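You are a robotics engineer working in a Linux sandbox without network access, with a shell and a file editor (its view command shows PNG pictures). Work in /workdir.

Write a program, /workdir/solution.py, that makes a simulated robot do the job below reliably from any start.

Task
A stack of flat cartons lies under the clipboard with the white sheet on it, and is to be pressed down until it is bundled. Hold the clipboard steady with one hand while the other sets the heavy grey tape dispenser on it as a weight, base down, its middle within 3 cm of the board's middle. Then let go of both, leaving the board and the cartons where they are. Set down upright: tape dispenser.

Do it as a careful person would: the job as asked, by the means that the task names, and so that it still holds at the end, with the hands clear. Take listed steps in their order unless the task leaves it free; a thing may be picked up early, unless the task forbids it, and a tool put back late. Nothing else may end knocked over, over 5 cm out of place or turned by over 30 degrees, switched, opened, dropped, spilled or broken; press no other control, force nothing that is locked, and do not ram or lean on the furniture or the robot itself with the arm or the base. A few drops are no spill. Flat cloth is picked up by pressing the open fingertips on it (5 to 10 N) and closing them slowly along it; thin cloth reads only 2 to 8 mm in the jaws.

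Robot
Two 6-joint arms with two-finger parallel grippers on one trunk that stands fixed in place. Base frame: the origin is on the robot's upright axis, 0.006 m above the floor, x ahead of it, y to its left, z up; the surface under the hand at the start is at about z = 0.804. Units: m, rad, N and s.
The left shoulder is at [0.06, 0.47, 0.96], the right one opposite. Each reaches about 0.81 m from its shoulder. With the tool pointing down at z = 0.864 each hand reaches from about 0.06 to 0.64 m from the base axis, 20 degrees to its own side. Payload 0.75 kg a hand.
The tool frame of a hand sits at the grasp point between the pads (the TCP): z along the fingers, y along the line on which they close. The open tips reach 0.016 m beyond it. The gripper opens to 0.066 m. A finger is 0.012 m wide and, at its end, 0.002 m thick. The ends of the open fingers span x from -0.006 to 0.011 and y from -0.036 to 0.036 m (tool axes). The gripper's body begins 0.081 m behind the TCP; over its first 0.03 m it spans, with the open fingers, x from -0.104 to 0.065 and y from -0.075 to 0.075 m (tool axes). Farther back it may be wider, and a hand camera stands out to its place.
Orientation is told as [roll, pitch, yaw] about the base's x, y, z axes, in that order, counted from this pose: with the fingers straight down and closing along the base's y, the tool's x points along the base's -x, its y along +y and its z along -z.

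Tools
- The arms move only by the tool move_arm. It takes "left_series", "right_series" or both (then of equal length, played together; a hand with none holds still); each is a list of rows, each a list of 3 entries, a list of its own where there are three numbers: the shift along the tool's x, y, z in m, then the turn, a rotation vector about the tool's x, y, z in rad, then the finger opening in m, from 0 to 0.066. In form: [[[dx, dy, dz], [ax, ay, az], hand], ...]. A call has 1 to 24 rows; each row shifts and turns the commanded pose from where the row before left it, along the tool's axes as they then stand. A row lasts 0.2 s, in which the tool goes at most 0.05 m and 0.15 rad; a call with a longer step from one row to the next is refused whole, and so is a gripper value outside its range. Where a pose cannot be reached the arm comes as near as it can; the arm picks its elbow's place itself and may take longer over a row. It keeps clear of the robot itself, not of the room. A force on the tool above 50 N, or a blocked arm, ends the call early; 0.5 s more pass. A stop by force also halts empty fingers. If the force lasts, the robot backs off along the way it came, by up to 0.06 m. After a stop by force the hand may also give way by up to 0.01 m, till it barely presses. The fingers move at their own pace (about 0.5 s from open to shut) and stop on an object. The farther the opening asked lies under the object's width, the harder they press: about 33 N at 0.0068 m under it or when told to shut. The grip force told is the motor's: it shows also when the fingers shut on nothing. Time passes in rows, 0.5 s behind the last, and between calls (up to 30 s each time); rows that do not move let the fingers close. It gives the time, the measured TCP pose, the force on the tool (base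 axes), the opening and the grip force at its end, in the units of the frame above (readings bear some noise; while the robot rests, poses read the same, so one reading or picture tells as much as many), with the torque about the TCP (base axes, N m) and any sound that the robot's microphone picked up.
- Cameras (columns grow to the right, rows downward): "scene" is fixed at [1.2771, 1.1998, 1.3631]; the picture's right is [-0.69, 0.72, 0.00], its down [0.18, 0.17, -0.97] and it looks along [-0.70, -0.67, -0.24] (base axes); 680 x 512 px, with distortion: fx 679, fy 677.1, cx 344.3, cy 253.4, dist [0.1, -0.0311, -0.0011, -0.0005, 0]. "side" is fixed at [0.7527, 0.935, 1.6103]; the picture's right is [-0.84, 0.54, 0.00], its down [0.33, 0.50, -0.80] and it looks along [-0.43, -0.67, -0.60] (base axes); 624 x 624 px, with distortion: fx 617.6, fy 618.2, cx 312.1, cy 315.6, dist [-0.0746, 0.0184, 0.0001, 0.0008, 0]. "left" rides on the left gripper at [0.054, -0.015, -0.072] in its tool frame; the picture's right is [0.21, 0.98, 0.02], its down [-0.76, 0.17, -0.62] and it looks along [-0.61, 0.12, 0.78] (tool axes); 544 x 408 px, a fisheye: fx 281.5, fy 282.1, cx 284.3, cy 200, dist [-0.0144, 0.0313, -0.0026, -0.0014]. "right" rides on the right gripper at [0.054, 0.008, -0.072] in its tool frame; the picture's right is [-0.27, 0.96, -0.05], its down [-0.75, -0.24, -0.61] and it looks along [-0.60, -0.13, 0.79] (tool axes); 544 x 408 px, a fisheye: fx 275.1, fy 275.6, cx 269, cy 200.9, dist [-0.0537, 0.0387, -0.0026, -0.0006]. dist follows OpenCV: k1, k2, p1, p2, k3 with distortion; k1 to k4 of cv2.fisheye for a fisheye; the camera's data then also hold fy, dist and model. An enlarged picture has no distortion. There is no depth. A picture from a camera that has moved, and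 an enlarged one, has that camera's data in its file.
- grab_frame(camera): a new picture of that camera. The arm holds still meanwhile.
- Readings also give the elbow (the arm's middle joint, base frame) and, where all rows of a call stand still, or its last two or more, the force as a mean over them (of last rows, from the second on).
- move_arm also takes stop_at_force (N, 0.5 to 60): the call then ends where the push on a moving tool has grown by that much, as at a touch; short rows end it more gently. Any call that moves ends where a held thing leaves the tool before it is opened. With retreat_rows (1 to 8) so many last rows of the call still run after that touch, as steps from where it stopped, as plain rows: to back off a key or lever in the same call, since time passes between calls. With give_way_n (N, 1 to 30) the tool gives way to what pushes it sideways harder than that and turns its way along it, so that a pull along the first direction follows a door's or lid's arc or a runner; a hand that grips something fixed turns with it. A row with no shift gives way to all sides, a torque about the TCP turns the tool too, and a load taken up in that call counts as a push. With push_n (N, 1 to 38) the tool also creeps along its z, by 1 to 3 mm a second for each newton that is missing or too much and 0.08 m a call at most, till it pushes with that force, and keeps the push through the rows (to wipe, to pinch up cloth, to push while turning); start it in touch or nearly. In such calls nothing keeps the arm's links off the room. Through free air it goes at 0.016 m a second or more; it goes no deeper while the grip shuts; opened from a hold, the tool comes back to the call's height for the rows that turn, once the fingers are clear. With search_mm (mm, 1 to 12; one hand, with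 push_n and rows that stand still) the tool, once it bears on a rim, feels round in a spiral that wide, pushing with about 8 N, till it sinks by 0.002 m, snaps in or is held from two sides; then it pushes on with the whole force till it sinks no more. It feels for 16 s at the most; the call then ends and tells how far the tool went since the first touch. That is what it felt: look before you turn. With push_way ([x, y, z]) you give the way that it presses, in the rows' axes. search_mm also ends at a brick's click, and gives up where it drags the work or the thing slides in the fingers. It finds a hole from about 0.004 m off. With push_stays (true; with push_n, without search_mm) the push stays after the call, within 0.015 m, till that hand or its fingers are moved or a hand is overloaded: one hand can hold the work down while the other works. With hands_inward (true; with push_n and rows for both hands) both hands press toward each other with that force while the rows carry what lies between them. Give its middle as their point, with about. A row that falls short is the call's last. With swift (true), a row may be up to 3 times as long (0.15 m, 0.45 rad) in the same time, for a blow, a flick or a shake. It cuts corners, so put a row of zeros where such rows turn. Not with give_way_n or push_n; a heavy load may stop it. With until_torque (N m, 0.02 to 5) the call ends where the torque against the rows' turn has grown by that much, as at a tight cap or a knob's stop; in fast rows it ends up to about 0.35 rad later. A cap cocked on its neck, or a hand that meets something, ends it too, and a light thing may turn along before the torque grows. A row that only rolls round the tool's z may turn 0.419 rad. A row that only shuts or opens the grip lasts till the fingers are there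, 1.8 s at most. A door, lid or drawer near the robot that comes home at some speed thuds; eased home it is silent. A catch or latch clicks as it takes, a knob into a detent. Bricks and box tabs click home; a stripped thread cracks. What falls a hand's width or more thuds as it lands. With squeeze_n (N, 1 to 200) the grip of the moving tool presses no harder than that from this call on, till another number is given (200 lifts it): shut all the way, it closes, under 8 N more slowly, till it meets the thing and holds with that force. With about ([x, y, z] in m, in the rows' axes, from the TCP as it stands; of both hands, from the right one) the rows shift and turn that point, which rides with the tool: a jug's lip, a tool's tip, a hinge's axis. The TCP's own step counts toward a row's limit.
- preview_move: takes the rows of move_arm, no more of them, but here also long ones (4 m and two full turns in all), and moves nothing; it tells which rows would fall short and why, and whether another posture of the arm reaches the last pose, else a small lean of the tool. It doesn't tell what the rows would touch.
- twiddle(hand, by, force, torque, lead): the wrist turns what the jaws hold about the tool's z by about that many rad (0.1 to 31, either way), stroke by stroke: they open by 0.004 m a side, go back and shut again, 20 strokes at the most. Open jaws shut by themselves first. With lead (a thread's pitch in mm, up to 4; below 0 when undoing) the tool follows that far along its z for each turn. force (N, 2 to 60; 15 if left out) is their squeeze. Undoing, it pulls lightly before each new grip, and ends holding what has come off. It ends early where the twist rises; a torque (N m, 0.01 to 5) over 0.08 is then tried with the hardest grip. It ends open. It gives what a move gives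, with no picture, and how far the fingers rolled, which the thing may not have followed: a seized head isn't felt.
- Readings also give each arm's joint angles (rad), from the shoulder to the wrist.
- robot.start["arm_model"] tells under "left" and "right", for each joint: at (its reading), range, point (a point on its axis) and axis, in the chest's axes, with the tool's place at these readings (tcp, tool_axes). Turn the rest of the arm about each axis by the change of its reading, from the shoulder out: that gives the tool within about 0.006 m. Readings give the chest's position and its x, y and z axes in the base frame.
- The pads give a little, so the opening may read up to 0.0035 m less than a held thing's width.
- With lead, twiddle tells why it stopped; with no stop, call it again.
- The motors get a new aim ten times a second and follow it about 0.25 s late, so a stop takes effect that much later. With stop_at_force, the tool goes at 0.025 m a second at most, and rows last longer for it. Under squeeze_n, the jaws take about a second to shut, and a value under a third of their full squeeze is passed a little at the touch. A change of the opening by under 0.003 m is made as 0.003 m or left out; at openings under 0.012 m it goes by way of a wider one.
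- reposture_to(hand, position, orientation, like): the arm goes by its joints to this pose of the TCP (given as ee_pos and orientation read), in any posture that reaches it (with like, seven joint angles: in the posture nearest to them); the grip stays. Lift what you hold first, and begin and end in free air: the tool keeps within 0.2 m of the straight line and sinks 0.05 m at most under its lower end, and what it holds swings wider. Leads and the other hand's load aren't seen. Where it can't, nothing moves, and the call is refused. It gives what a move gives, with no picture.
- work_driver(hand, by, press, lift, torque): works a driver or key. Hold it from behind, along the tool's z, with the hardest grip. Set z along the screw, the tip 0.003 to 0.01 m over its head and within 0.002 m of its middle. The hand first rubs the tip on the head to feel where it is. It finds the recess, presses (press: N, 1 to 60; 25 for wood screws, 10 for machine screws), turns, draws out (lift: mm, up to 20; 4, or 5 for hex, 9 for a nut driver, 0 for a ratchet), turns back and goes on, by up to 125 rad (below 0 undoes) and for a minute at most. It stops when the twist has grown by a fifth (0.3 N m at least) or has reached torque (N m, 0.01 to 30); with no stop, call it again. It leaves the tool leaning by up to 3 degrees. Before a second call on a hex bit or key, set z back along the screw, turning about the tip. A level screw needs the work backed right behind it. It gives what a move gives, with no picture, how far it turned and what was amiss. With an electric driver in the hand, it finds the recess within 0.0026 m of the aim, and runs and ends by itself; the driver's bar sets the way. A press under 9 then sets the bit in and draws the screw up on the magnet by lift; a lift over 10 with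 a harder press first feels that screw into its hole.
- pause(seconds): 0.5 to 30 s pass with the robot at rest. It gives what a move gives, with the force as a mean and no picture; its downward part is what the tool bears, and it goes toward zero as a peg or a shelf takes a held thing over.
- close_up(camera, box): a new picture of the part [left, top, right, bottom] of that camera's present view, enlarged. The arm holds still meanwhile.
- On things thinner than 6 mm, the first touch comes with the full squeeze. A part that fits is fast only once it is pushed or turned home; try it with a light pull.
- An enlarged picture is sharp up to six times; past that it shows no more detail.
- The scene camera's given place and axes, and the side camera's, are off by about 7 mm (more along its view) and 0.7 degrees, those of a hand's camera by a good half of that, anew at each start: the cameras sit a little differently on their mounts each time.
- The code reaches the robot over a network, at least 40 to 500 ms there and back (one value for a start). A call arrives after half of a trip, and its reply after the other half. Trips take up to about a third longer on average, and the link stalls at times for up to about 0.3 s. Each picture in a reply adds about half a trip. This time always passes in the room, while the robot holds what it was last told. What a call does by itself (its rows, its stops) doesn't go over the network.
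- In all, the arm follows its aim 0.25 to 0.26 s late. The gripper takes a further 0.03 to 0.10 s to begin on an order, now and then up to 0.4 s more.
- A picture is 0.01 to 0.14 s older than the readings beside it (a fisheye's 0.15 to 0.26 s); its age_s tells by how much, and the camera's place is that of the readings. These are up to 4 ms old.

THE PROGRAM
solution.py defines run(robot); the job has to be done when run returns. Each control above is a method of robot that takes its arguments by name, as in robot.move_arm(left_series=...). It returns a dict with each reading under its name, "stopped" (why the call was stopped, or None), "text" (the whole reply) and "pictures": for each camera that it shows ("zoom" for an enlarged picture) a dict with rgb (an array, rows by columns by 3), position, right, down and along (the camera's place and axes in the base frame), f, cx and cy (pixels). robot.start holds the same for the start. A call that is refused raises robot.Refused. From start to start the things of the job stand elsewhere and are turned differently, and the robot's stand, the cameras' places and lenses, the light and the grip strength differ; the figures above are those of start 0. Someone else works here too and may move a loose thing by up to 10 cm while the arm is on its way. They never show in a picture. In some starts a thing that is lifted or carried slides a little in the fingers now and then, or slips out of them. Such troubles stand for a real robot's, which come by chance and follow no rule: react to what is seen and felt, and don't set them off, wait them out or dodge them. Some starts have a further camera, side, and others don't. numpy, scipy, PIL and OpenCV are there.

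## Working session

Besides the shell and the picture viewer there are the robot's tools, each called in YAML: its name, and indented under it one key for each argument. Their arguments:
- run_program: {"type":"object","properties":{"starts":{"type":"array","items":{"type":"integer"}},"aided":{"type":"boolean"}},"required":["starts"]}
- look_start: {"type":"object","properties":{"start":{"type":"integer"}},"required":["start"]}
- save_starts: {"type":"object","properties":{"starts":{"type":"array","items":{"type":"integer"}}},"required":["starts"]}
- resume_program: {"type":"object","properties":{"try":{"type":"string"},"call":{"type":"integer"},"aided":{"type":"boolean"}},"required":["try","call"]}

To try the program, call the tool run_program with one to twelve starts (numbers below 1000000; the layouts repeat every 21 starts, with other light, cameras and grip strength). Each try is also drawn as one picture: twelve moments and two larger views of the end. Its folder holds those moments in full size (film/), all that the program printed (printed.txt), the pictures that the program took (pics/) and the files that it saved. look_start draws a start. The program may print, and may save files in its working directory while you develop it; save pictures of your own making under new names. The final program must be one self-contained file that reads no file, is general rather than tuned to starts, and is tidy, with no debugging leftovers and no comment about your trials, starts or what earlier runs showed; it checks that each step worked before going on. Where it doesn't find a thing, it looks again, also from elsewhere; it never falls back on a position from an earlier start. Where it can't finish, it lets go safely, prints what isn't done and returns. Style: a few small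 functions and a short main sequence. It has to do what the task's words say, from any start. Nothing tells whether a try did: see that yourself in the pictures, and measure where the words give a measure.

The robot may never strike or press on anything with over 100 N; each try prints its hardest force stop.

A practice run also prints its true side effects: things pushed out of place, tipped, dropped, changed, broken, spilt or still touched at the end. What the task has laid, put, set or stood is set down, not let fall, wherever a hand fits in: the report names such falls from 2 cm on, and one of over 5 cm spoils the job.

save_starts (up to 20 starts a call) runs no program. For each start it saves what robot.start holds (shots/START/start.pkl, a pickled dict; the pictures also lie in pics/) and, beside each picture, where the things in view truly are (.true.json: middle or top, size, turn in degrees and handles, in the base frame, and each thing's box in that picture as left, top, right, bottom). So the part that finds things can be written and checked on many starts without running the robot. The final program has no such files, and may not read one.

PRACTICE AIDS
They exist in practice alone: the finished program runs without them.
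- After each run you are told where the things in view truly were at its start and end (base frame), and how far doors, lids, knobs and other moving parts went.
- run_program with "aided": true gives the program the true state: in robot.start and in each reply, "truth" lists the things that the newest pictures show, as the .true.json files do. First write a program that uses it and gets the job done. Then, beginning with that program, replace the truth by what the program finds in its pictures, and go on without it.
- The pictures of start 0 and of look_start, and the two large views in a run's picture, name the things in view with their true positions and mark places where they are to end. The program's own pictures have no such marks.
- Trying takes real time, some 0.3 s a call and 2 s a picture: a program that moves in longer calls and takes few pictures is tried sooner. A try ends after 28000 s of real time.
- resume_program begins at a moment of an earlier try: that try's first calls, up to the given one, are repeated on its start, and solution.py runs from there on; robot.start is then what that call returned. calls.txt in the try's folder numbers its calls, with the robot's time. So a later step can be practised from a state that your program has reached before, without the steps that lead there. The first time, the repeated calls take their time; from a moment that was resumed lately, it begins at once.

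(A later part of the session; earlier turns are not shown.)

View /workdir/runs/027_start44/film.png

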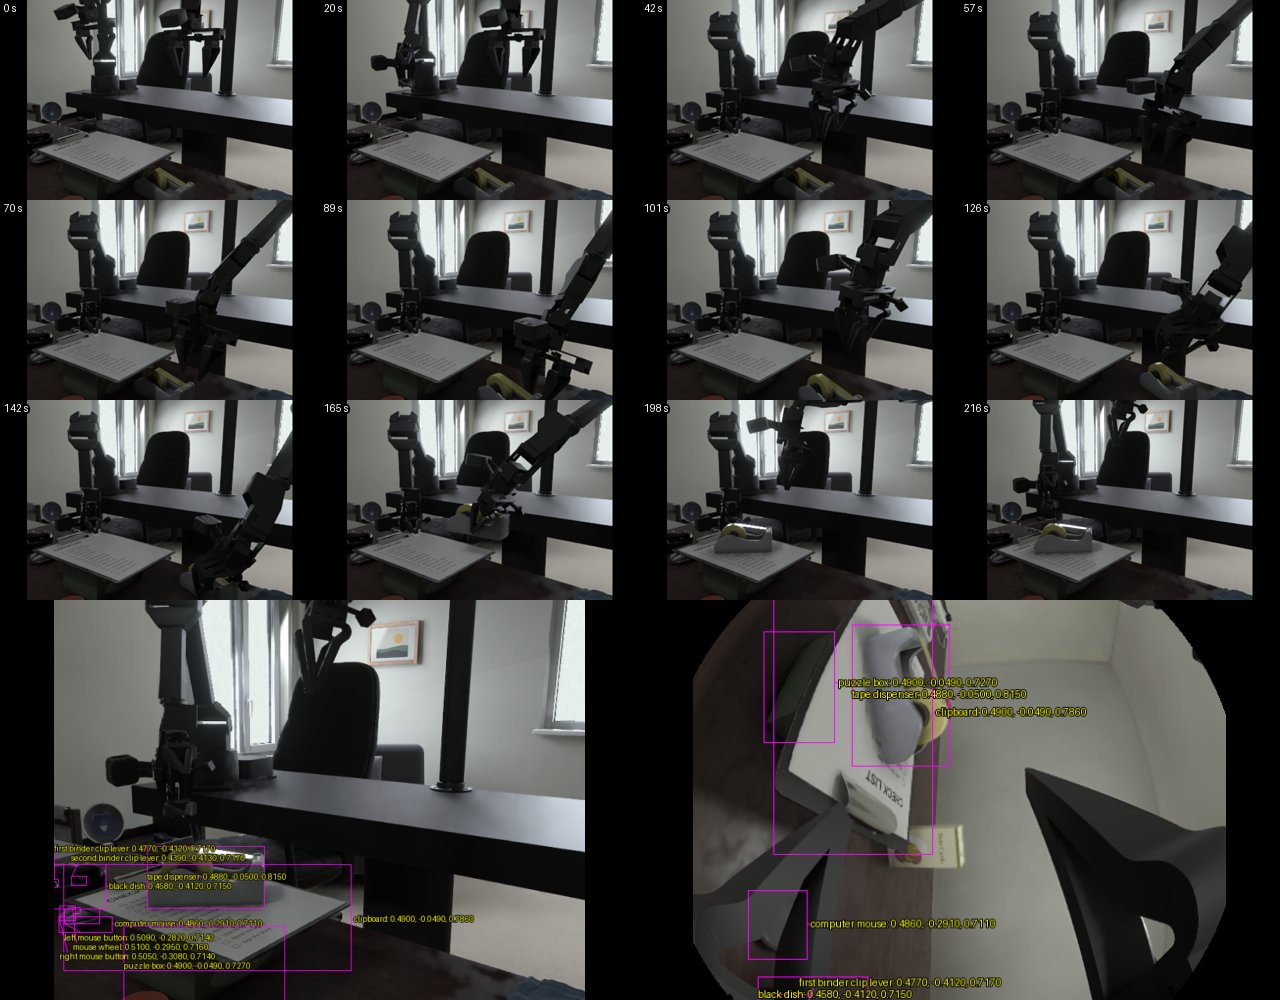

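View /workdir/runs/027_start42/film.png

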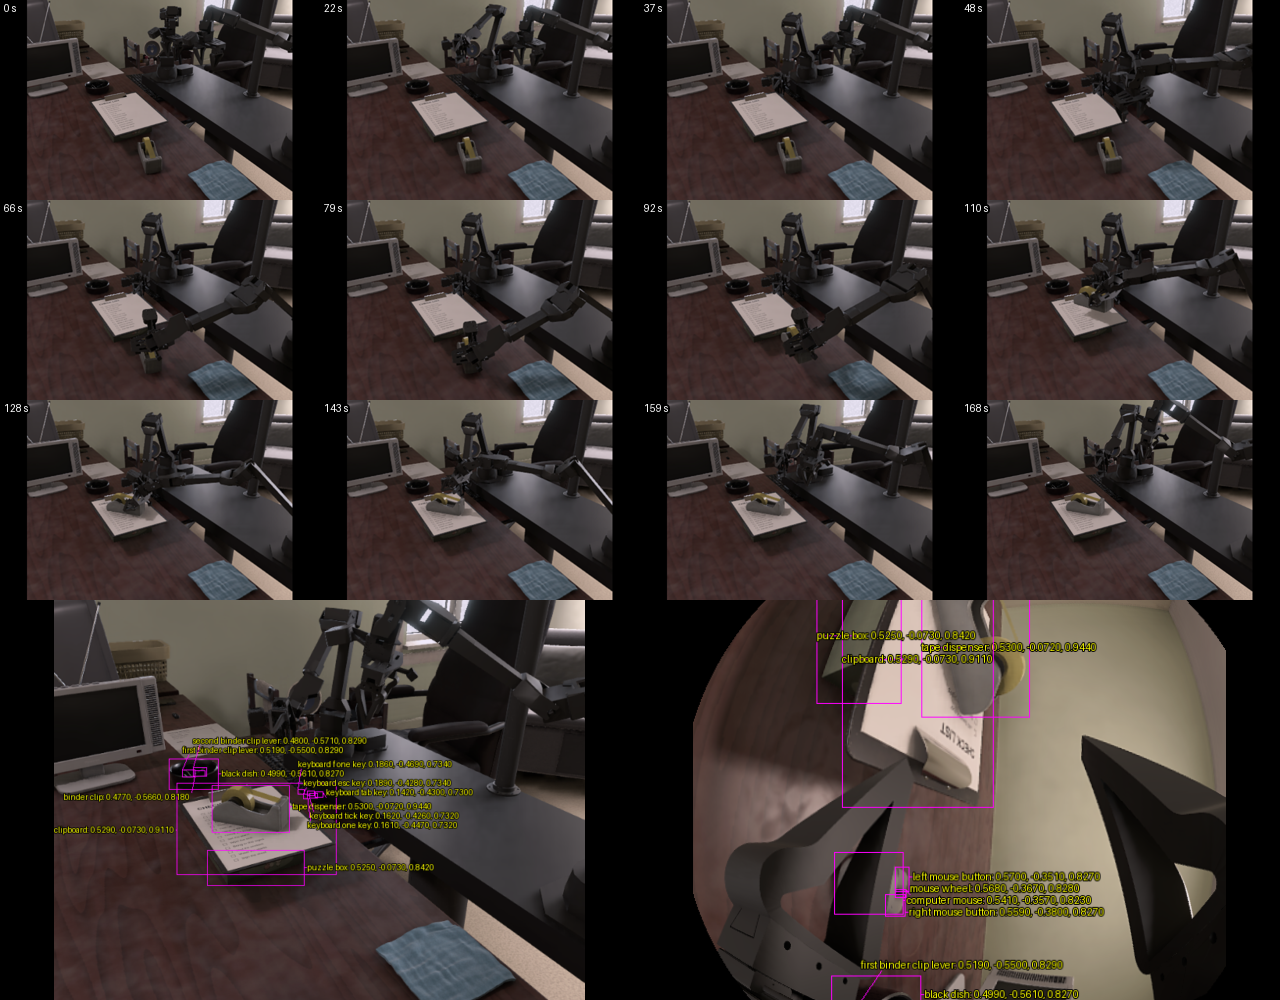

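run_program:
  starts: [52,53,54,55,56,57,58,59,60,61,62]

```text
start 52: the program ran to its end; ended at 141 s after 58 calls; force stops 0; side effects: none; picture: runs/028_start52/film.png
truly, at the start (base frame, m): tape dispenser middle [0.375, 0.253, 0.722], turned -86.0 degrees; clipboard middle [0.487, 0.004, 0.781], turned -176.0 degrees; blue screen cloth middle [0.325, 0.399, 0.692], its own corners [[0.392, 0.478, 0.692], [0.25, 0.466, 0.692], [0.261, 0.325, 0.692], [0.402, 0.336, 0.691]], 100% lying open; telephone flash key middle [0.55, 0.473, 0.722], slid to -0.0 (shut 0.0, open 0.002); puzzle box middle [0.487, 0.004, 0.721], turned -176.0 degrees; telephone hash key middle [0.577, 0.47, 0.722], slid to -0.0 (shut 0.0, open 0.002); telephone redial key middle [0.548, 0.502, 0.722], slid to -0.0 (shut 0.0, open 0.002); telephone number nine key middle [0.595, 0.472, 0.722], slid to -0.0 (shut 0.0, open 0.002); telephone number zero key middle [0.575, 0.489, 0.722], slid to -0.0 (shut 0.0, open 0.002); telephone number eight key middle [0.594, 0.491, 0.722], slid to -0.0 (shut 0.0, open 0.002); telephone number six key middle [0.614, 0.473, 0.722], slid to -0.0 (shut 0.0, open 0.002); coiled handset cord middle [0.413, 0.534, 0.702]; telephone star key middle [0.574, 0.508, 0.722], slid to -0.0 (shut 0.0, open 0.002); telephone number five key middle [0.612, 0.492, 0.722], slid to -0.0 (shut 0.0, open 0.002); telephone number seven key middle [0.592, 0.51, 0.722], slid to -0.0 (shut 0.0, open 0.002); telephone number three key middle [0.632, 0.474, 0.722], slid to -0.0 (shut 0.0, open 0.002)
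truly, at the end (base frame, m): tape dispenser middle [0.489, 0.005, 0.81], turned -48.0 degrees; clipboard middle [0.487, 0.004, 0.781], turned -176.0 degrees; computer mouse middle [0.494, -0.245, 0.705], turned -80.0 degrees; left mouse button middle [0.513, -0.228, 0.708], slid to -0.0 (shut 0.0, open 0.001); puzzle box middle [0.487, 0.004, 0.721], turned -176.0 degrees; second binder clip lever middle [0.471, -0.366, 0.711], turned to -0.0 degrees (shut 0.0, open 38.0); binder clip middle [0.47, -0.361, 0.701], turned 10.0 degrees; black dish middle [0.489, -0.364, 0.709], turned -176.0 degrees; first binder clip lever middle [0.509, -0.362, 0.711], turned to -0.0 degrees (shut 0.0, open 38.0); binder clip middle [0.51, -0.367, 0.701], turned -168.0 degrees; keyboard esc key middle [0.232, -0.333, 0.629], slid to -0.0 (shut 0.0, open 0.003); keyboard tick key middle [0.209, -0.334, 0.627], slid to -0.0 (shut 0.0, open 0.003); keyboard f one key middle [0.233, -0.369, 0.629], slid to -0.0 (shut 0.0, open 0.003); keyboard one key middle [0.209, -0.352, 0.627], slid to -0.0 (shut 0.0, open 0.003); keyboard tab key middle [0.191, -0.339, 0.626], slid to -0.0 (shut 0.0, open 0.003); keyboard f two key middle [0.234, -0.386, 0.629], slid to -0.0 (shut 0.0, open 0.003)
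truly, parts that move: telephone flash key slides from 0 (shut) to 2 (open) mm: -0 at the start, -0 to -0 on the way, -0 at the end; telephone hash key slides from 0 (shut) to 2 (open) mm: -0 at the start, -0 to -0 on the way, -0 at the end; telephone redial key slides from 0 (shut) to 2 (open) mm: -0 at the start, -0 to -0 on the way, -0 at the end; telephone number nine key slides from 0 (shut) to 2 (open) mm: -0 at the start, -0 to -0 on the way, -0 at the end; telephone number zero key slides from 0 (shut) to 2 (open) mm: -0 at the start, -0 to -0 on the way, -0 at the end; telephone number eight key slides from 0 (shut) to 2 (open) mm: -0 at the start, -0 to -0 on the way, -0 at the end; telephone number six key slides from 0 (shut) to 2 (open) mm: -0 at the start, -0 to -0 on the way, -0 at the end; telephone star key slides from 0 (shut) to 2 (open) mm: -0 at the start, -0 to -0 on the way, -0 at the end
Done: the dispenser stands 1 mm from the board's middle.

start 53: the program ran to its end; ended at 164 s after 66 calls; force stops 0; side effects: none; picture: runs/028_start53/film.png
truly, at the start (base frame, m): tape dispenser middle [0.505, 0.322, 0.829], turned -99.0 degrees; clipboard middle [0.518, -0.033, 0.894], turned -178.0 degrees; puzzle box middle [0.518, -0.033, 0.828], turned -178.0 degrees; blue screen cloth middle [0.353, 0.417, 0.795], its own corners [[0.432, 0.502, 0.795], [0.272, 0.496, 0.794], [0.278, 0.337, 0.794], [0.437, 0.343, 0.794]], 100% lying open; computer mouse middle [0.515, -0.313, 0.81], turned -82.0 degrees; left mouse button middle [0.537, -0.294, 0.813], slid to -0.0 (shut 0.0, open 0.001); mouse wheel middle [0.543, -0.309, 0.815], turned to 0.0 degrees (shut 0.0, open 360.0); right mouse button middle [0.541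, -0.324, 0.813], slid to -0.0 (shut 0.0, open 0.001)
truly, at the end (base frame, m): tape dispenser middle [0.525, -0.033, 0.927], turned -48.0 degrees; clipboard middle [0.519, -0.033, 0.894], turned -178.0 degrees; computer mouse middle [0.515, -0.313, 0.81], turned -82.0 degrees; left mouse button middle [0.537, -0.294, 0.813], slid to -0.0 (shut 0.0, open 0.001); mouse wheel middle [0.543, -0.309, 0.815], turned to 0.0 degrees (shut 0.0, open 360.0); right mouse button middle [0.541, -0.324, 0.813], slid to -0.0 (shut 0.0, open 0.001); puzzle box middle [0.518, -0.033, 0.828], turned -178.0 degrees; second binder clip lever middle [0.484, -0.447, 0.816], turned to -0.0 degrees (shut 0.0, open 38.0); binder clip middle [0.483, -0.441, 0.805], turned 8.0 degrees; black dish middle [0.505, -0.445, 0.814], turned -178.0 degrees; first binder clip lever middle [0.527, -0.444, 0.816], turned to -0.0 degrees (shut 0.0, open 38.0); binder clip middle [0.528, -0.45, 0.805], turned -170.0 degrees; keyboard esc key middle [0.218, -0.4, 0.723], slid to -0.0 (shut 0.0, open 0.004); keyboard tick key middle [0.192, -0.4, 0.722], slid to -0.0 (shut 0.0, open 0.004); keyboard f one key middle [0.217, -0.44, 0.723], slid to -0.0 (shut 0.0, open 0.004); keyboard one key middle [0.192, -0.42, 0.722], slid to -0.0 (shut 0.0, open 0.004)
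truly, parts that move: left mouse button slides from 0 (shut) to 1 (open) mm: -0 at the start, -0 to -0 on the way, -0 at the end; mouse wheel turns from 0 (shut) to 360 (open) degrees: 0 at the start, 0 to 0 on the way, 0 at the end; right mouse button slides from 0 (shut) to 1 (open) mm: -0 at the start, -0 to -0 on the way, -0 at the end; first binder clip lever turns from 0 (shut) to 38 (open) degrees: -0 at the start, -0 to -0 on the way, -0 at the end; keyboard esc key slides from 0 (shut) to 4 (open) mm: -0 at the start, -0 to -0 on the way, -0 at the end; keyboard tick key slides from 0 (shut) to 4 (open) mm: -0 at the start, -0 to -0 on the way, -0 at the end; keyboard f one key slides from 0 (shut) to 4 (open) mm: -0 at the start, -0 to -0 on the way, -0 at the end; keyboard one key slides from 0 (shut) to 4 (open) mm: -0 at the start, -0 to -0 on the way, -0 at the end
Starting over: the dispenser is not where it was
Done: the dispenser stands 4 mm from the board's middle.

start 54: the program ran to its end; ended at 147 s after 61 calls; force stops 0; side effects: none; picture: runs/028_start54/film.png
truly, at the start (base frame, m): tape dispenser middle [0.378, 0.166, 0.852], turned -104.0 degrees; clipboard middle [0.538, -0.04, 0.92], turned 179.0 degrees; puzzle box middle [0.538, -0.04, 0.851], turned 179.0 degrees; left mouse button middle [0.474, -0.312, 0.836], slid to -0.0 (shut 0.0, open 0.001); mouse wheel middle [0.484, -0.325, 0.837], turned to 0.0 degrees (shut 0.0, open 360.0); computer mouse middle [0.457, -0.336, 0.832], turned -68.0 degrees; right mouse button middle [0.486, -0.341, 0.836], slid to -0.0 (shut 0.0, open 0.001); blue screen cloth middle [0.392, 0.432, 0.817], its own corners [[0.478, 0.516, 0.817], [0.312, 0.517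, 0.816], [0.31, 0.353, 0.817], [0.474, 0.351, 0.816]], 100% lying open
truly, at the end (base frame, m): tape dispenser middle [0.543, -0.042, 0.953], turned -46.0 degrees; clipboard middle [0.538, -0.04, 0.92], turned 179.0 degrees; left mouse button middle [0.474, -0.312, 0.836], slid to -0.0 (shut 0.0, open 0.001); mouse wheel middle [0.484, -0.325, 0.837], turned to 0.0 degrees (shut 0.0, open 360.0); computer mouse middle [0.457, -0.336, 0.832], turned -68.0 degrees; right mouse button middle [0.486, -0.341, 0.836], slid to -0.0 (shut 0.0, open 0.001); puzzle box middle [0.538, -0.04, 0.851], turned 179.0 degrees; second binder clip lever middle [0.51, -0.495, 0.839], turned to -0.0 degrees (shut 0.0, open 38.0); binder clip middle [0.513, -0.49, 0.828], turned -29.0 degrees; black dish middle [0.528, -0.507, 0.836], turned 145.0 degrees; keyboard esc key middle [0.209, -0.402, 0.743], slid to -0.0 (shut 0.0, open 0.004); first binder clip lever middle [0.547, -0.519, 0.839], turned to -0.0 degrees (shut 0.0, open 38.0); keyboard tick key middle [0.182, -0.401, 0.741], slid to -0.0 (shut 0.0, open 0.004); binder clip middle [0.544, -0.525, 0.828], turned 153.0 degrees; keyboard f one key middle [0.206, -0.443, 0.743], slid to -0.0 (shut 0.0, open 0.004); keyboard one key middle [0.181, -0.421, 0.741], slid to -0.0 (shut 0.0, open 0.004)
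truly, parts that move: left mouse button slides from 0 (shut) to 1 (open) mm: -0 at the start, -0 to -0 on the way, -0 at the end; mouse wheel turns from 0 (shut) to 360 (open) degrees: 0 at the start, 0 to 0 on the way, 0 at the end; right mouse button slides from 0 (shut) to 1 (open) mm: -0 at the start, -0 to -0 on the way, -0 at the end; second binder clip lever turns from 0 (shut) to 38 (open) degrees: -0 at the start, -0 to -0 on the way, -0 at the end; first binder clip lever turns from 0 (shut) to 38 (open) degrees: -0 at the start, -0 to -0 on the way, -0 at the end; keyboard esc key slides from 0 (shut) to 4 (open) mm: -0 at the start, -0 to -0 on the way, -0 at the end; keyboard tick key slides from 0 (shut) to 4 (open) mm: -0 at the start, -0 to -0 on the way, -0 at the end; keyboard f one key slides from 0 (shut) to 4 (open) mm: -0 at the start, -0 to -0 on the way, -0 at the end
Done: the dispenser stands 2 mm from the board's middle.

start 55: the program ran to its end; ended at 89 s after 26 calls; force stops 0; side effects: none; picture: runs/028_start55/film.png
truly, at the start (base frame, m): tape dispenser middle [0.039, 0.99, 0.802], turned -17.0 degrees; clipboard middle [0.38, 0.878, 0.866], turned -93.0 degrees
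truly, at the end (base frame, m): tape dispenser middle [0.039, 0.99, 0.802], turned -17.0 degrees; clipboard middle [0.38, 0.878, 0.866], turned -93.0 degrees; red jar lid middle [0.076, 0.755, 0.866], turned 64.0 degrees; puzzle box middle [0.38, 0.878, 0.801], turned -93.0 degrees
The clipboard is not weighed down as asked: the right hand cannot reach the clipboard to hold it steady

start 56: the program ran to its end; ended at 129 s after 59 calls; force stops 0; side effects: none; picture: runs/028_start56/film.png
truly, at the start (base frame, m): tape dispenser middle [0.29, 0.217, 0.765], turned -88.0 degrees; clipboard middle [0.472, -0.03, 0.827], turned -178.0 degrees; puzzle box middle [0.472, -0.03, 0.764], turned -178.0 degrees; left mouse button middle [0.489, -0.274, 0.751], slid to -0.0 (shut 0.0, open 0.001); computer mouse middle [0.469, -0.291, 0.748], turned -82.0 degrees; mouse wheel middle [0.494, -0.287, 0.752], turned to 0.0 degrees (shut 0.0, open 360.0); right mouse button middle [0.493, -0.302, 0.751], slid to -0.0 (shut 0.0, open 0.001); blue screen cloth middle [0.318, 0.389, 0.734], its own corners [[0.393, 0.468, 0.734], [0.243, 0.463, 0.733], [0.249, 0.315, 0.733], [0.396, 0.32, 0.733]], 100% lying open; red jar lid middle [0.704, 0.195, 0.826], turned 150.0 degrees; second binder clip lever middle [0.439, -0.416, 0.753], turned to -0.0 degrees (shut 0.0, open 38.0); binder clip middle [0.438, -0.41, 0.744], turned 8.0 degrees; black dish middle [0.458, -0.415, 0.751], turned -178.0 degrees; first binder clip lever middle [0.479, -0.414, 0.753], turned to -0.0 degrees (shut 0.0, open 38.0); telephone flash key middle [0.557, 0.457, 0.765], slid to -0.0 (shut 0.0, open 0.002); white jar middle [0.704, 0.195, 0.782], turned 150.0 degrees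; telephone hash key middle [0.585, 0.453, 0.765], slid to -0.0 (shut 0.0, open 0.002)
truly, at the end (base frame, m): tape dispenser middle [0.474, -0.032, 0.857], turned -51.0 degrees; clipboard middle [0.472, -0.03, 0.826], turned -178.0 degrees; computer mouse middle [0.469, -0.291, 0.748], turned -82.0 degrees; left mouse button middle [0.489, -0.274, 0.751], slid to -0.0 (shut 0.0, open 0.001); mouse wheel middle [0.494, -0.287, 0.752], turned to 0.0 degrees (shut 0.0, open 360.0); right mouse button middle [0.493, -0.302, 0.751], slid to -0.0 (shut 0.0, open 0.001); second binder clip lever middle [0.439, -0.416, 0.753], turned to -0.0 degrees (shut 0.0, open 38.0); puzzle box middle [0.472, -0.03, 0.764], turned -178.0 degrees; binder clip middle [0.438, -0.41, 0.744], turned 8.0 degrees; black dish middle [0.458, -0.415, 0.751], turned -178.0 degrees; first binder clip lever middle [0.479, -0.414, 0.753], turned to -0.0 degrees (shut 0.0, open 38.0); binder clip middle [0.48, -0.419, 0.744], turned -170.0 degrees; keyboard esc key middle [0.191, -0.372, 0.667], slid to -0.0 (shut 0.0, open 0.003); note card box middle [0.642, -0.354, 0.796], turned 114.0 degrees; keyboard tick key middle [0.167, -0.372, 0.666], slid to -0.0 (shut 0.0, open 0.003); keyboard f one key middle [0.191, -0.409, 0.667], slid to -0.0 (shut 0.0, open 0.003)
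truly, parts that move: left mouse button slides from 0 (shut) to 1 (open) mm: -0 at the start, -0 to -0 on the way, -0 at the end; mouse wheel turns from 0 (shut) to 360 (open) degrees: 0 at the start, 0 to 0 on the way, 0 at the end; right mouse button slides from 0 (shut) to 1 (open) mm: -0 at the start, -0 to -0 on the way, -0 at the end; second binder clip lever turns from 0 (shut) to 38 (open) degrees: -0 at the start, -0 to -0 on the way, -0 at the end; first binder clip lever turns from 0 (shut) to 38 (open) degrees: -0 at the start, -0 to -0 on the way, -0 at the end; telephone flash key slides from 0 (shut) to 2 (open) mm: -0 at the start, -0 to -0 on the way, -0 at the end; telephone hash key slides from 0 (shut) to 2 (open) mm: -0 at the start, -0 to -0 on the way, -0 at the end; keyboard esc key slides from 0 (shut) to 3 (open) mm: -0 at the start, -0 to -0 on the way, -0 at the end
Done: the dispenser stands 3 mm from the board's middle.

start 57: the program ran to its end; ended at 206 s after 92 calls; force stops 0; side effects: none; picture: runs/028_start57/film.png
truly, at the start (base frame, m): tape dispenser middle [0.551, 0.149, 0.753], turned -106.0 degrees; clipboard middle [0.525, -0.114, 0.814], turned 174.0 degrees; stereo power button middle [0.583, 0.836, 0.805], slid to -0.0 (shut 0.0, open 0.002); stereo source button middle [0.613, 0.833, 0.805], slid to -0.0 (shut 0.0, open 0.002); stereo tuning knob middle [0.603, 0.889, 0.815], turned to 0.0 degrees (shut 0.0, open 270.0); puzzle box middle [0.525, -0.114, 0.752], turned 174.0 degrees; left mouse button middle [0.51, -0.356, 0.738], slid to -0.0 (shut 0.0, open 0.001); computer mouse middle [0.488, -0.37, 0.735], turned -90.0 degrees; mouse wheel middle [0.514, -0.37, 0.74],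 turned to 0.0 degrees (shut 0.0, open 360.0); right mouse button middle [0.511, -0.384, 0.739], slid to -0.0 (shut 0.0, open 0.001); stereo disc lid middle [0.711, 0.835, 0.806], turned to -0.0 degrees (shut 0.0, open 100.0); music disc middle [0.711, 0.843, 0.796], turned -156.0 degrees; stereo middle [0.714, 0.85, 0.871], turned -6.0 degrees; second binder clip lever middle [0.443, -0.49, 0.741], turned to -0.0 degrees (shut 0.0, open 38.0); binder clip middle [0.443, -0.484, 0.731], turned 0.0 degrees; first binder clip lever middle [0.482, -0.492, 0.741], turned to -0.0 degrees (shut 0.0, open 38.0)
truly, at the end (base frame, m): tape dispenser middle [0.524, -0.113, 0.844], turned -52.0 degrees; clipboard middle [0.525, -0.114, 0.814], turned 174.0 degrees; computer mouse middle [0.488, -0.37, 0.735], turned -90.0 degrees; left mouse button middle [0.51, -0.356, 0.738], slid to -0.0 (shut 0.0, open 0.001); mouse wheel middle [0.514, -0.37, 0.74], turned to 0.0 degrees (shut 0.0, open 360.0); right mouse button middle [0.511, -0.384, 0.739], slid to -0.0 (shut 0.0, open 0.001); puzzle box middle [0.525, -0.114, 0.752], turned 174.0 degrees; second binder clip lever middle [0.443, -0.49, 0.741], turned to -0.0 degrees (shut 0.0, open 38.0); binder clip middle [0.443, -0.484, 0.731], turned 0.0 degrees; black dish middle [0.462, -0.491, 0.739], turned 174.0 degrees; first binder clip lever middle [0.482, -0.492, 0.741], turned to -0.0 degrees (shut 0.0, open 38.0); binder clip middle [0.483, -0.498, 0.731], turned -178.0 degrees; keyboard esc key middle [0.204, -0.414, 0.655], slid to -0.0 (shut 0.0, open 0.003); keyboard tick key middle [0.181, -0.411, 0.654], slid to -0.0 (shut 0.0, open 0.003); keyboard f one key middle [0.199, -0.451, 0.655], slid to -0.0 (shut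 0.0, open 0.003); keyboard one key middle [0.178, -0.429, 0.654], slid to -0.0 (shut 0.0, open 0.003)
truly, parts that move: stereo power button slides from 0 (shut) to 2 (open) mm: -0 at the start, -0 to -0 on the way, -0 at the end; stereo source button slides from 0 (shut) to 2 (open) mm: -0 at the start, -0 to -0 on the way, -0 at the end; stereo tuning knob turns from 0 (shut) to 270 (open) degrees: 0 at the start, 0 to 0 on the way, 0 at the end; left mouse button slides from 0 (shut) to 1 (open) mm: -0 at the start, -0 to -0 on the way, -0 at the end; mouse wheel turns from 0 (shut) to 360 (open) degrees: 0 at the start, 0 to 0 on the way, 0 at the end; right mouse button slides from 0 (shut) to 1 (open) mm: -0 at the start, -0 to -0 on the way, -0 at the end; stereo disc lid turns from 0 (shut) to 100 (open) degrees: -0 at the start, -0 to -0 on the way, -0 at the end; second binder clip lever turns from 0 (shut) to 38 (open) degrees: -0 at the start, -0 to -0 on the way, -0 at the end
Done: the dispenser stands 1 mm from the board's middle.

start 58: the program ran to its end; ended at 326 s after 130 calls; force stops 0; side effects: none; picture: runs/028_start58/film.png
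truly, at the start (base frame, m): tape dispenser middle [0.662, 0.179, 0.825], turned -91.0 degrees; clipboard middle [0.546, -0.051, 0.891], turned 175.0 degrees; computer mouse middle [0.455, -0.316, 0.806], turned -111.0 degrees; puzzle box middle [0.546, -0.051, 0.824], turned 175.0 degrees; left mouse button middle [0.483, -0.31, 0.81], slid to -0.0 (shut 0.0, open 0.001); mouse wheel middle [0.481, -0.326, 0.811], turned to 0.0 degrees (shut 0.0, open 360.0); right mouse button middle [0.473, -0.338, 0.81], slid to -0.0 (shut 0.0, open 0.001); coiled handset cord middle [0.556, 0.55, 0.802]; blue screen cloth middle [0.435, 0.415, 0.791], its own corners [[0.524, 0.491, 0.792], [0.364, 0.503, 0.791], [0.351, 0.344, 0.791], [0.509, 0.332, 0.791]], 100% lying open; keyboard esc key middle [0.204, -0.381, 0.72], slid to -0.0 (shut 0.0, open 0.004); black dish middle [0.484, -0.46, 0.81], turned 175.0 degrees; keyboard tick key middle [0.178, -0.378, 0.718], slid to -0.0 (shut 0.0, open 0.004)
truly, at the end (base frame, m): tape dispenser middle [0.549, -0.049, 0.923], turned -46.0 degrees; clipboard middle [0.547, -0.051, 0.891], turned 175.0 degrees; computer mouse middle [0.455, -0.316, 0.806], turned -111.0 degrees; left mouse button middle [0.483, -0.31, 0.81], slid to -0.0 (shut 0.0, open 0.001); mouse wheel middle [0.481, -0.326, 0.811], turned to 0.0 degrees (shut 0.0, open 360.0); right mouse button middle [0.473, -0.338, 0.81], slid to -0.0 (shut 0.0, open 0.001); puzzle box middle [0.546, -0.051, 0.824], turned 175.0 degrees; second binder clip lever middle [0.463, -0.459, 0.812], turned to -0.0 degrees (shut 0.0, open 38.0); binder clip middle [0.463, -0.453, 0.802], turned 1.0 degrees; black dish middle [0.484, -0.46, 0.81], turned 175.0 degrees; first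 binder clip lever middle [0.506, -0.461, 0.812], turned to -0.0 degrees (shut 0.0, open 38.0); binder clip middle [0.506, -0.467, 0.802], turned -177.0 degrees; keyboard esc key middle [0.204, -0.381, 0.72], slid to -0.0 (shut 0.0, open 0.004); keyboard tick key middle [0.178, -0.378, 0.718], slid to -0.0 (shut 0.0, open 0.004); keyboard f one key middle [0.199, -0.42, 0.72], slid to -0.0 (shut 0.0, open 0.004); keyboard one key middle [0.176, -0.397, 0.718], slid to -0.0 (shut 0.0, open 0.004)
truly, parts that move: left mouse button slides from 0 (shut) to 1 (open) mm: -0 at the start, -0 to -0 on the way, -0 at the end; mouse wheel turns from 0 (shut) to 360 (open) degrees: 0 at the start, 0 to 0 on the way, 0 at the end; right mouse button slides from 0 (shut) to 1 (open) mm: -0 at the start, -0 to -0 on the way, -0 at the end; keyboard esc key slides from 0 (shut) to 4 (open) mm: -0 at the start, -0 to -0 on the way, -0 at the end; keyboard tick key slides from 0 (shut) to 4 (open) mm: -0 at the start, -0 to -0 on the way, -0 at the end; keyboard f one key slides from 0 (shut) to 4 (open) mm: -0 at the start, -0 to -0 on the way, -0 at the end; keyboard one key slides from 0 (shut) to 4 (open) mm: -0 at the start, -0 to -0 on the way, -0 at the end; second binder clip lever turns from 0 (shut) to 38 (open) degrees: -0 at the start, -0 to -0 on the way, -0 at the end
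Starting over: the fingers did not get round the dispenser
Starting over: the fingers did not get round the dispenser
Done: the dispenser stands 2 mm from the board's middle.

start 59: the program ran to its end; ended at 146 s after 64 calls; force stops 0; side effects: none; picture: runs/028_start59/film.png
truly, at the start (base frame, m): tape dispenser middle [0.587, 0.156, 0.831], turned -102.0 degrees; clipboard middle [0.539, -0.061, 0.897], turned -177.0 degrees; stereo power button middle [0.449, 0.968, 0.888], slid to -0.0 (shut 0.0, open 0.002); coiled handset cord middle [0.468, 0.539, 0.808]; puzzle box middle [0.539, -0.061, 0.83], turned -177.0 degrees; stereo source button middle [0.482, 0.969, 0.888], slid to -0.0 (shut 0.0, open 0.002); computer mouse middle [0.558, -0.35, 0.812], turned -109.0 degrees; stereo disc lid middle [0.586, 0.988, 0.889], turned to -0.0 degrees (shut 0.0, open 100.0); left mouse button middle [0.586, -0.344, 0.816], slid to -0.0 (shut 0.0, open 0.001); mouse wheel middle [0.584, -0.359, 0.817], turned to 0.0 degrees (shut 0.0, open 360.0); music disc middle [0.586, 0.997, 0.878], turned -147.0 degrees; right mouse button middle [0.576, -0.373, 0.816], slid to -0.0 (shut 0.0, open 0.001); blue screen cloth middle [0.365, 0.388, 0.797], its own corners [[0.444, 0.476, 0.798], [0.283, 0.466, 0.797], [0.292, 0.307, 0.797], [0.451, 0.316, 0.797]], 100% lying open; telephone handset middle [0.668, 0.571, 0.852], turned -87.0 degrees; telephone redial key middle [0.62, 0.5, 0.831], slid to -0.0 (shut 0.0, open 0.002); stereo middle [0.588, 1.004, 0.96], turned 3.0 degrees
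truly, at the end (base frame, m): tape dispenser middle [0.543, -0.058, 0.93], turned -47.0 degrees; clipboard middle [0.54, -0.062, 0.897], turned -177.0 degrees; computer mouse middle [0.558, -0.35, 0.812], turned -109.0 degrees; left mouse button middle [0.586, -0.344, 0.816], slid to -0.0 (shut 0.0, open 0.001); mouse wheel middle [0.584, -0.359, 0.817], turned to 0.0 degrees (shut 0.0, open 360.0); right mouse button middle [0.576, -0.373, 0.816], slid to -0.0 (shut 0.0, open 0.001); puzzle box middle [0.539, -0.061, 0.83], turned -177.0 degrees; second binder clip lever middle [0.511, -0.478, 0.819], turned to -0.0 degrees (shut 0.0, open 38.0); binder clip middle [0.51, -0.472, 0.808], turned 9.0 degrees; black dish middle [0.532, -0.476, 0.816], turned -177.0 degrees; first binder clip lever middle [0.554, -0.474, 0.819], turned to -0.0 degrees (shut 0.0, open 38.0); binder clip middle [0.555, -0.48, 0.808], turned -169.0 degrees; keyboard esc key middle [0.243, -0.435, 0.725], slid to -0.0 (shut 0.0, open 0.004); keyboard tick key middle [0.217, -0.435, 0.724], slid to -0.0 (shut 0.0, open 0.004); keyboard f one key middle [0.243, -0.475, 0.725], slid to -0.0 (shut 0.0, open 0.004); keyboard one key middle [0.217, -0.455, 0.724], slid to -0.0 (shut 0.0, open 0.004)
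truly, parts that move: stereo power button slides from 0 (shut) to 2 (open) mm: -0 at the start, -0 to -0 on the way, -0 at the end; stereo source button slides from 0 (shut) to 2 (open) mm: -0 at the start, -0 to -0 on the way, -0 at the end; stereo disc lid turns from 0 (shut) to 100 (open) degrees: -0 at the start, -0 to -0 on the way, -0 at the end; left mouse button slides from 0 (shut) to 1 (open) mm: -0 at the start, -0 to -0 on the way, -0 at the end; mouse wheel turns from 0 (shut) to 360 (open) degrees: 0 at the start, 0 to 0 on the way, 0 at the end; right mouse button slides from 0 (shut) to 1 (open) mm: -0 at the start, -0 to -0 on the way, -0 at the end; telephone redial key slides from 0 (shut) to 2 (open) mm: -0 at the start, -0 to -0 on the way, -0 at the end; keyboard esc key slides from 0 (shut) to 4 (open) mm: -0 at the start, -0 to -0 on the way, -0 at the end
Done: the dispenser stands 5 mm from the board's middle.

start 60: the program ran to its end; ended at 147 s after 62 calls; force stops 0; side effects: none; picture: runs/028_start60/film.png
truly, at the start (base frame, m): tape dispenser middle [0.459, 0.153, 0.723], turned -73.0 degrees; clipboard middle [0.499, -0.041, 0.781], turned -178.0 degrees; puzzle box middle [0.499, -0.041, 0.722], turned -178.0 degrees; blue screen cloth middle [0.35, 0.359, 0.693], its own corners [[0.42, 0.435, 0.693], [0.278, 0.429, 0.692], [0.284, 0.288, 0.692], [0.425, 0.294, 0.692]], 100% lying open; computer mouse middle [0.547, -0.289, 0.706], turned -118.0 degrees; left mouse button middle [0.572, -0.287, 0.709], slid to -0.0 (shut 0.0, open 0.001); right mouse button middle [0.559, -0.311, 0.709], slid to -0.0 (shut 0.0, open 0.001); mouse wheel middle [0.568, -0.301, 0.71], turned to 0.0 degrees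 (shut 0.0, open 360.0); telephone flash key middle [0.578, 0.425, 0.722], slid to -0.0 (shut 0.0, open 0.002); telephone hash key middle [0.604, 0.422, 0.722], slid to -0.0 (shut 0.0, open 0.002); second binder clip lever middle [0.47, -0.409, 0.711], turned to -0.0 degrees (shut 0.0, open 38.0); telephone redial key middle [0.577, 0.455, 0.722], slid to -0.0 (shut 0.0, open 0.002); binder clip middle [0.47, -0.404, 0.702], turned 8.0 degrees; telephone number zero key middle [0.603, 0.441, 0.722], slid to -0.0 (shut 0.0, open 0.002); telephone number nine key middle [0.623, 0.423, 0.722], slid to -0.0 (shut 0.0, open 0.002); black dish middle [0.489, -0.408, 0.709], turned -178.0 degrees
truly, at the end (base frame, m): tape dispenser middle [0.502, -0.041, 0.81], turned -50.0 degrees; clipboard middle [0.5, -0.042, 0.781], turned -178.0 degrees; computer mouse middle [0.547, -0.289, 0.706], turned -118.0 degrees; right mouse button middle [0.559, -0.311, 0.709], slid to -0.0 (shut 0.0, open 0.001); puzzle box middle [0.499, -0.041, 0.722], turned -178.0 degrees; left mouse button middle [0.572, -0.287, 0.709], slid to -0.0 (shut 0.0, open 0.001); mouse wheel middle [0.568, -0.301, 0.71], turned to 0.0 degrees (shut 0.0, open 360.0); second binder clip lever middle [0.47, -0.409, 0.711], turned to -0.0 degrees (shut 0.0, open 38.0); binder clip middle [0.47, -0.404, 0.702], turned 8.0 degrees; black dish middle [0.489, -0.408, 0.709], turned -178.0 degrees; first binder clip lever middle [0.508, -0.407, 0.711], turned to -0.0 degrees (shut 0.0, open 38.0); binder clip middle [0.509, -0.412, 0.702], turned -170.0 degrees; keyboard esc key middle [0.233, -0.369, 0.629], slid to -0.0 (shut 0.0, open 0.003); keyboard tick key middle [0.21, -0.369, 0.627], slid to -0.0 (shut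 0.0, open 0.003); keyboard f one key middle [0.233, -0.404, 0.629], slid to -0.0 (shut 0.0, open 0.003); keyboard one key middle [0.21, -0.386, 0.627], slid to -0.0 (shut 0.0, open 0.003)
truly, parts that move: left mouse button slides from 0 (shut) to 1 (open) mm: -0 at the start, -0 to -0 on the way, -0 at the end; right mouse button slides from 0 (shut) to 1 (open) mm: -0 at the start, -0 to -0 on the way, -0 at the end; mouse wheel turns from 0 (shut) to 360 (open) degrees: 0 at the start, 0 to 0 on the way, 0 at the end; telephone flash key slides from 0 (shut) to 2 (open) mm: -0 at the start, -0 to -0 on the way, -0 at the end; telephone hash key slides from 0 (shut) to 2 (open) mm: -0 at the start, -0 to -0 on the way, -0 at the end; second binder clip lever turns from 0 (shut) to 38 (open) degrees: -0 at the start, -0 to -0 on the way, -0 at the end; telephone redial key slides from 0 (shut) to 2 (open) mm: -0 at the start, -0 to -0 on the way, -0 at the end; telephone number zero key slides from 0 (shut) to 2 (open) mm: -0 at the start, -0 to -0 on the way, -0 at the end
Done: the dispenser stands 2 mm from the board's middle.

start 61: the program ran to its end; ended at 288 s after 118 calls; force stops 0; side effects: none; picture: runs/028_start61/film.png
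truly, at the start (base frame, m): tape dispenser middle [0.596, 0.143, 0.754], turned -107.0 degrees; clipboard middle [0.522, -0.073, 0.814], turned 177.0 degrees; stereo power button middle [0.54, 0.865, 0.805], slid to -0.0 (shut 0.0, open 0.002); stereo source button middle [0.571, 0.863, 0.805], slid to -0.0 (shut 0.0, open 0.002); stereo tuning knob middle [0.559, 0.918, 0.815], turned to 0.0 degrees (shut 0.0, open 270.0); puzzle box middle [0.522, -0.073, 0.753], turned 177.0 degrees; coiled handset cord middle [0.516, 0.476, 0.733]; stereo disc lid middle [0.667, 0.869, 0.806], turned to -0.0 degrees (shut 0.0, open 100.0); music disc middle [0.667, 0.877, 0.796], turned -153.0 degrees; computer mouse middle [0.525, -0.327, 0.737], turned -121.0 degrees; stereo middle [0.669, 0.884, 0.871], turned -3.0 degrees; left mouse button middle [0.551, -0.326, 0.74], slid to -0.0 (shut 0.0, open 0.001); mouse wheel middle [0.546, -0.34, 0.741], turned to 0.0 degrees (shut 0.0, open 360.0); right mouse button middle [0.537, -0.35, 0.74], slid to -0.0 (shut 0.0, open 0.001); blue screen cloth middle [0.409, 0.35, 0.723], its own corners [[0.488, 0.421, 0.723], [0.342, 0.428, 0.722], [0.334, 0.283, 0.722], [0.479, 0.276, 0.722]], 100% lying open
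truly, at the end (base frame, m): tape dispenser middle [0.523, -0.072, 0.843], turned -52.0 degrees; clipboard middle [0.523, -0.073, 0.814], turned 177.0 degrees; computer mouse middle [0.525, -0.327, 0.737], turned -121.0 degrees; right mouse button middle [0.537, -0.35, 0.74], slid to -0.0 (shut 0.0, open 0.001); left mouse button middle [0.551, -0.326, 0.74], slid to -0.0 (shut 0.0, open 0.001); mouse wheel middle [0.546, -0.34, 0.741], turned to 0.0 degrees (shut 0.0, open 360.0); puzzle box middle [0.522, -0.073, 0.753], turned 177.0 degrees; second binder clip lever middle [0.457, -0.446, 0.742], turned to -0.0 degrees (shut 0.0, open 38.0); binder clip middle [0.456, -0.441, 0.732], turned 3.0 degrees; black dish middle [0.476, -0.447, 0.74], turned 177.0 degrees; first binder clip lever middle [0.495, -0.447, 0.742], turned to -0.0 degrees (shut 0.0, open 38.0); binder clip middle [0.496, -0.453, 0.732], turned -175.0 degrees; red jar lid middle [0.652, -0.363, 0.813], turned 79.0 degrees; white jar middle [0.652, -0.363, 0.77], turned 79.0 degrees; keyboard esc key middle [0.218, -0.382, 0.658], slid to -0.0 (shut 0.0, open 0.003); keyboard tick key middle [0.195, -0.379, 0.656], slid to -0.0 (shut 0.0, open 0.003)
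truly, parts that move: stereo power button slides from 0 (shut) to 2 (open) mm: -0 at the start, -0 to -0 on the way, -0 at the end; stereo source button slides from 0 (shut) to 2 (open) mm: -0 at the start, -0 to -0 on the way, -0 at the end; stereo tuning knob turns from 0 (shut) to 270 (open) degrees: 0 at the start, 0 to 0 on the way, 0 at the end; stereo disc lid turns from 0 (shut) to 100 (open) degrees: -0 at the start, -0 to -0 on the way, -0 at the end; left mouse button slides from 0 (shut) to 1 (open) mm: -0 at the start, -0 to -0 on the way, -0 at the end; mouse wheel turns from 0 (shut) to 360 (open) degrees: 0 at the start, 0 to 0 on the way, 0 at the end; right mouse button slides from 0 (shut) to 1 (open) mm: -0 at the start, -0 to -0 on the way, -0 at the end; second binder clip lever turns from 0 (shut) to 38 (open) degrees: -0 at the start, -0 to -0 on the way, -0 at the end
Starting over: the fingers did not get round the dispenser
Done: the dispenser stands 3 mm from the board's middle.

start 62: the program ran to its end; ended at 209 s after 90 calls; force stops 0; side effects: none; picture: runs/028_start62/film.png
truly, at the start (base frame, m): tape dispenser middle [0.577, 0.188, 0.833], turned -87.0 degrees; clipboard middle [0.557, -0.168, 0.899], turned -179.0 degrees; stereo power button middle [0.492, 0.864, 0.889], slid to -0.0 (shut 0.0, open 0.002); stereo source button middle [0.525, 0.865, 0.889], slid to -0.0 (shut 0.0, open 0.002); stereo tuning knob middle [0.507, 0.924, 0.9], turned to 0.0 degrees (shut 0.0, open 270.0); stereo disc lid middle [0.63, 0.881, 0.89], turned to -0.0 degrees (shut 0.0, open 100.0); puzzle box middle [0.557, -0.168, 0.832], turned -179.0 degrees; coiled handset cord middle [0.501, 0.434, 0.809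]; music disc middle [0.63, 0.89, 0.88], turned -149.0 degrees; stereo middle [0.632, 0.897, 0.962], turned 1.0 degrees; stereo back button middle [0.736, 0.841, 0.889], slid to -0.0 (shut 0.0, open 0.002)
truly, at the end (base frame, m): tape dispenser middle [0.555, -0.175, 0.931], turned -51.0 degrees; clipboard middle [0.558, -0.168, 0.899], turned -179.0 degrees; computer mouse middle [0.552, -0.45, 0.814], turned -83.0 degrees; left mouse button middle [0.574, -0.431, 0.817], slid to -0.0 (shut 0.0, open 0.001); mouse wheel middle [0.58, -0.446, 0.819], turned to 0.0 degrees (shut 0.0, open 360.0); right mouse button middle [0.578, -0.461, 0.817], slid to -0.0 (shut 0.0, open 0.001); puzzle box middle [0.557, -0.168, 0.832], turned -179.0 degrees; second binder clip lever middle [0.52, -0.584, 0.82], turned to -0.0 degrees (shut 0.0, open 38.0); binder clip middle [0.519, -0.578, 0.809], turned 7.0 degrees; black dish middle [0.541, -0.583, 0.817], turned -179.0 degrees; first binder clip lever middle [0.563, -0.582, 0.82], turned to -0.0 degrees (shut 0.0, open 38.0); binder clip middle [0.563, -0.588, 0.809], turned -171.0 degrees; keyboard tick key middle [0.226, -0.535, 0.725], slid to -0.0 (shut 0.0, open 0.004); keyboard f one key middle [0.251, -0.575, 0.727], slid to -0.0 (shut 0.0, open 0.004); keyboard tab key middle [0.206, -0.539, 0.724], slid to -0.0 (shut 0.0, open 0.004); keyboard two key middle [0.225, -0.575, 0.725], slid to -0.0 (shut 0.0, open 0.004)
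truly, parts that move: stereo power button slides from 0 (shut) to 2 (open) mm: -0 at the start, -0 to -0 on the way, -0 at the end; stereo source button slides from 0 (shut) to 2 (open) mm: -0 at the start, -0 to -0 on the way, -0 at the end; stereo tuning knob turns from 0 (shut) to 270 (open) degrees: 0 at the start, 0 to 0 on the way, 0 at the end; stereo disc lid turns from 0 (shut) to 100 (open) degrees: -0 at the start, -0 to -0 on the way, -0 at the end; stereo back button slides from 0 (shut) to 2 (open) mm: -0 at the start, -0 to -0 on the way, -0 at the end; left mouse button slides from 0 (shut) to 1 (open) mm: -0 at the start, -0 to -0 on the way, -0 at the end; right mouse button slides from 0 (shut) to 1 (open) mm: -0 at the start, -0 to -0 on the way, -0 at the end; first binder clip lever turns from 0 (shut) to 38 (open) degrees: -0 at the start, -0 to -0 on the way, -0 at the end
Done: the dispenser stands 6 mm from the board's middle.
```

```bash
cd /workdir; ls runs/028_start58 runs/028_start58/pics; sed -n '14,62p' runs/028_start58/calls.txt | cut -c1-220
```

```text
runs/028_start58:
calls.txt
film
film.png
pics
printed.txt
solution.py

runs/028_start58/pics:
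000_left.json
000_left.png
000_right.json
000_right.png
000_scene.json
000_scene.png
000_side.json
000_side.png
001_left.json
001_left.png
002_right.json
002_right.png
003_scene.json
003_scene.png
004_side.json
004_side.png
007_right.json
007_right.png
008_zoom.json
008_zoom.png
009_zoom.json
009_zoom.png
013_right.json
013_right.png
022_left.json
022_left.png
028_left.json
028_left.png
031_left.json
031_left.png
049_left.json
049_left.png
057_left.json
057_left.png
059_left.json
059_left.png
076_left.json
076_left.png
081_left.json
081_left.png
083_left.json
083_left.png
109_left.json
109_left.png
113_left.json
113_left.png
115_left.json
115_left.png
129_zoom.json
129_zoom.png
130_zoom.json
130_zoom.png
134_zoom.json
134_zoom.png
135_zoom.json
135_zoom.png
153_left.json
153_left.png
160_left.json
160_left.png
14 39.3 s move_arm
15 44.9 s move_arm
16 46.9 s move_arm
17 47.2 s grab_frame
18 54.6 s move_arm
19 60.2 s move_arm
20 65.0 s move_arm
21 65.3 s grab_frame
22 68.7 s move_arm
23 68.9 s grab_frame
24 71.8 s move_arm
25 73.4 s move_arm
26 74.6 s move_arm
27 76.0 s move_arm
28 77.8 s move_arm
29 79.7 s move_arm
30 81.5 s move_arm
31 85.3 s move_arm
32 87.7 s move_arm
33 89.1 s move_arm
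34 94.7 s move_arm
35 96.1 s move_arm
36 97.5 s move_arm
37 97.8 s grab_frame
38 105.2 s move_arm
39 110.9 s move_arm
40 115.3 s move_arm
41 117.0 s move_arm
42 117.2 s grab_frame
43 120.3 s move_arm
44 120.6 s grab_frame
45 123.6 s move_arm
46 125.0 s move_arm
47 126.4 s move_arm
48 127.8 s move_arm
49 129.6 s move_arm
50 131.4 s move_arm
51 133.2 s move_arm
52 137.0 s move_arm
53 139.4 s move_arm
54 140.8 s move_arm
55 146.4 s move_arm
56 147.8 s move_arm
57 148.1 s grab_frame
58 155.4 s move_arm
59 160.9 s move_arm
60 165.3 s move_arm
61 165.6 s grab_frame
62 169.1 s move_arm
```

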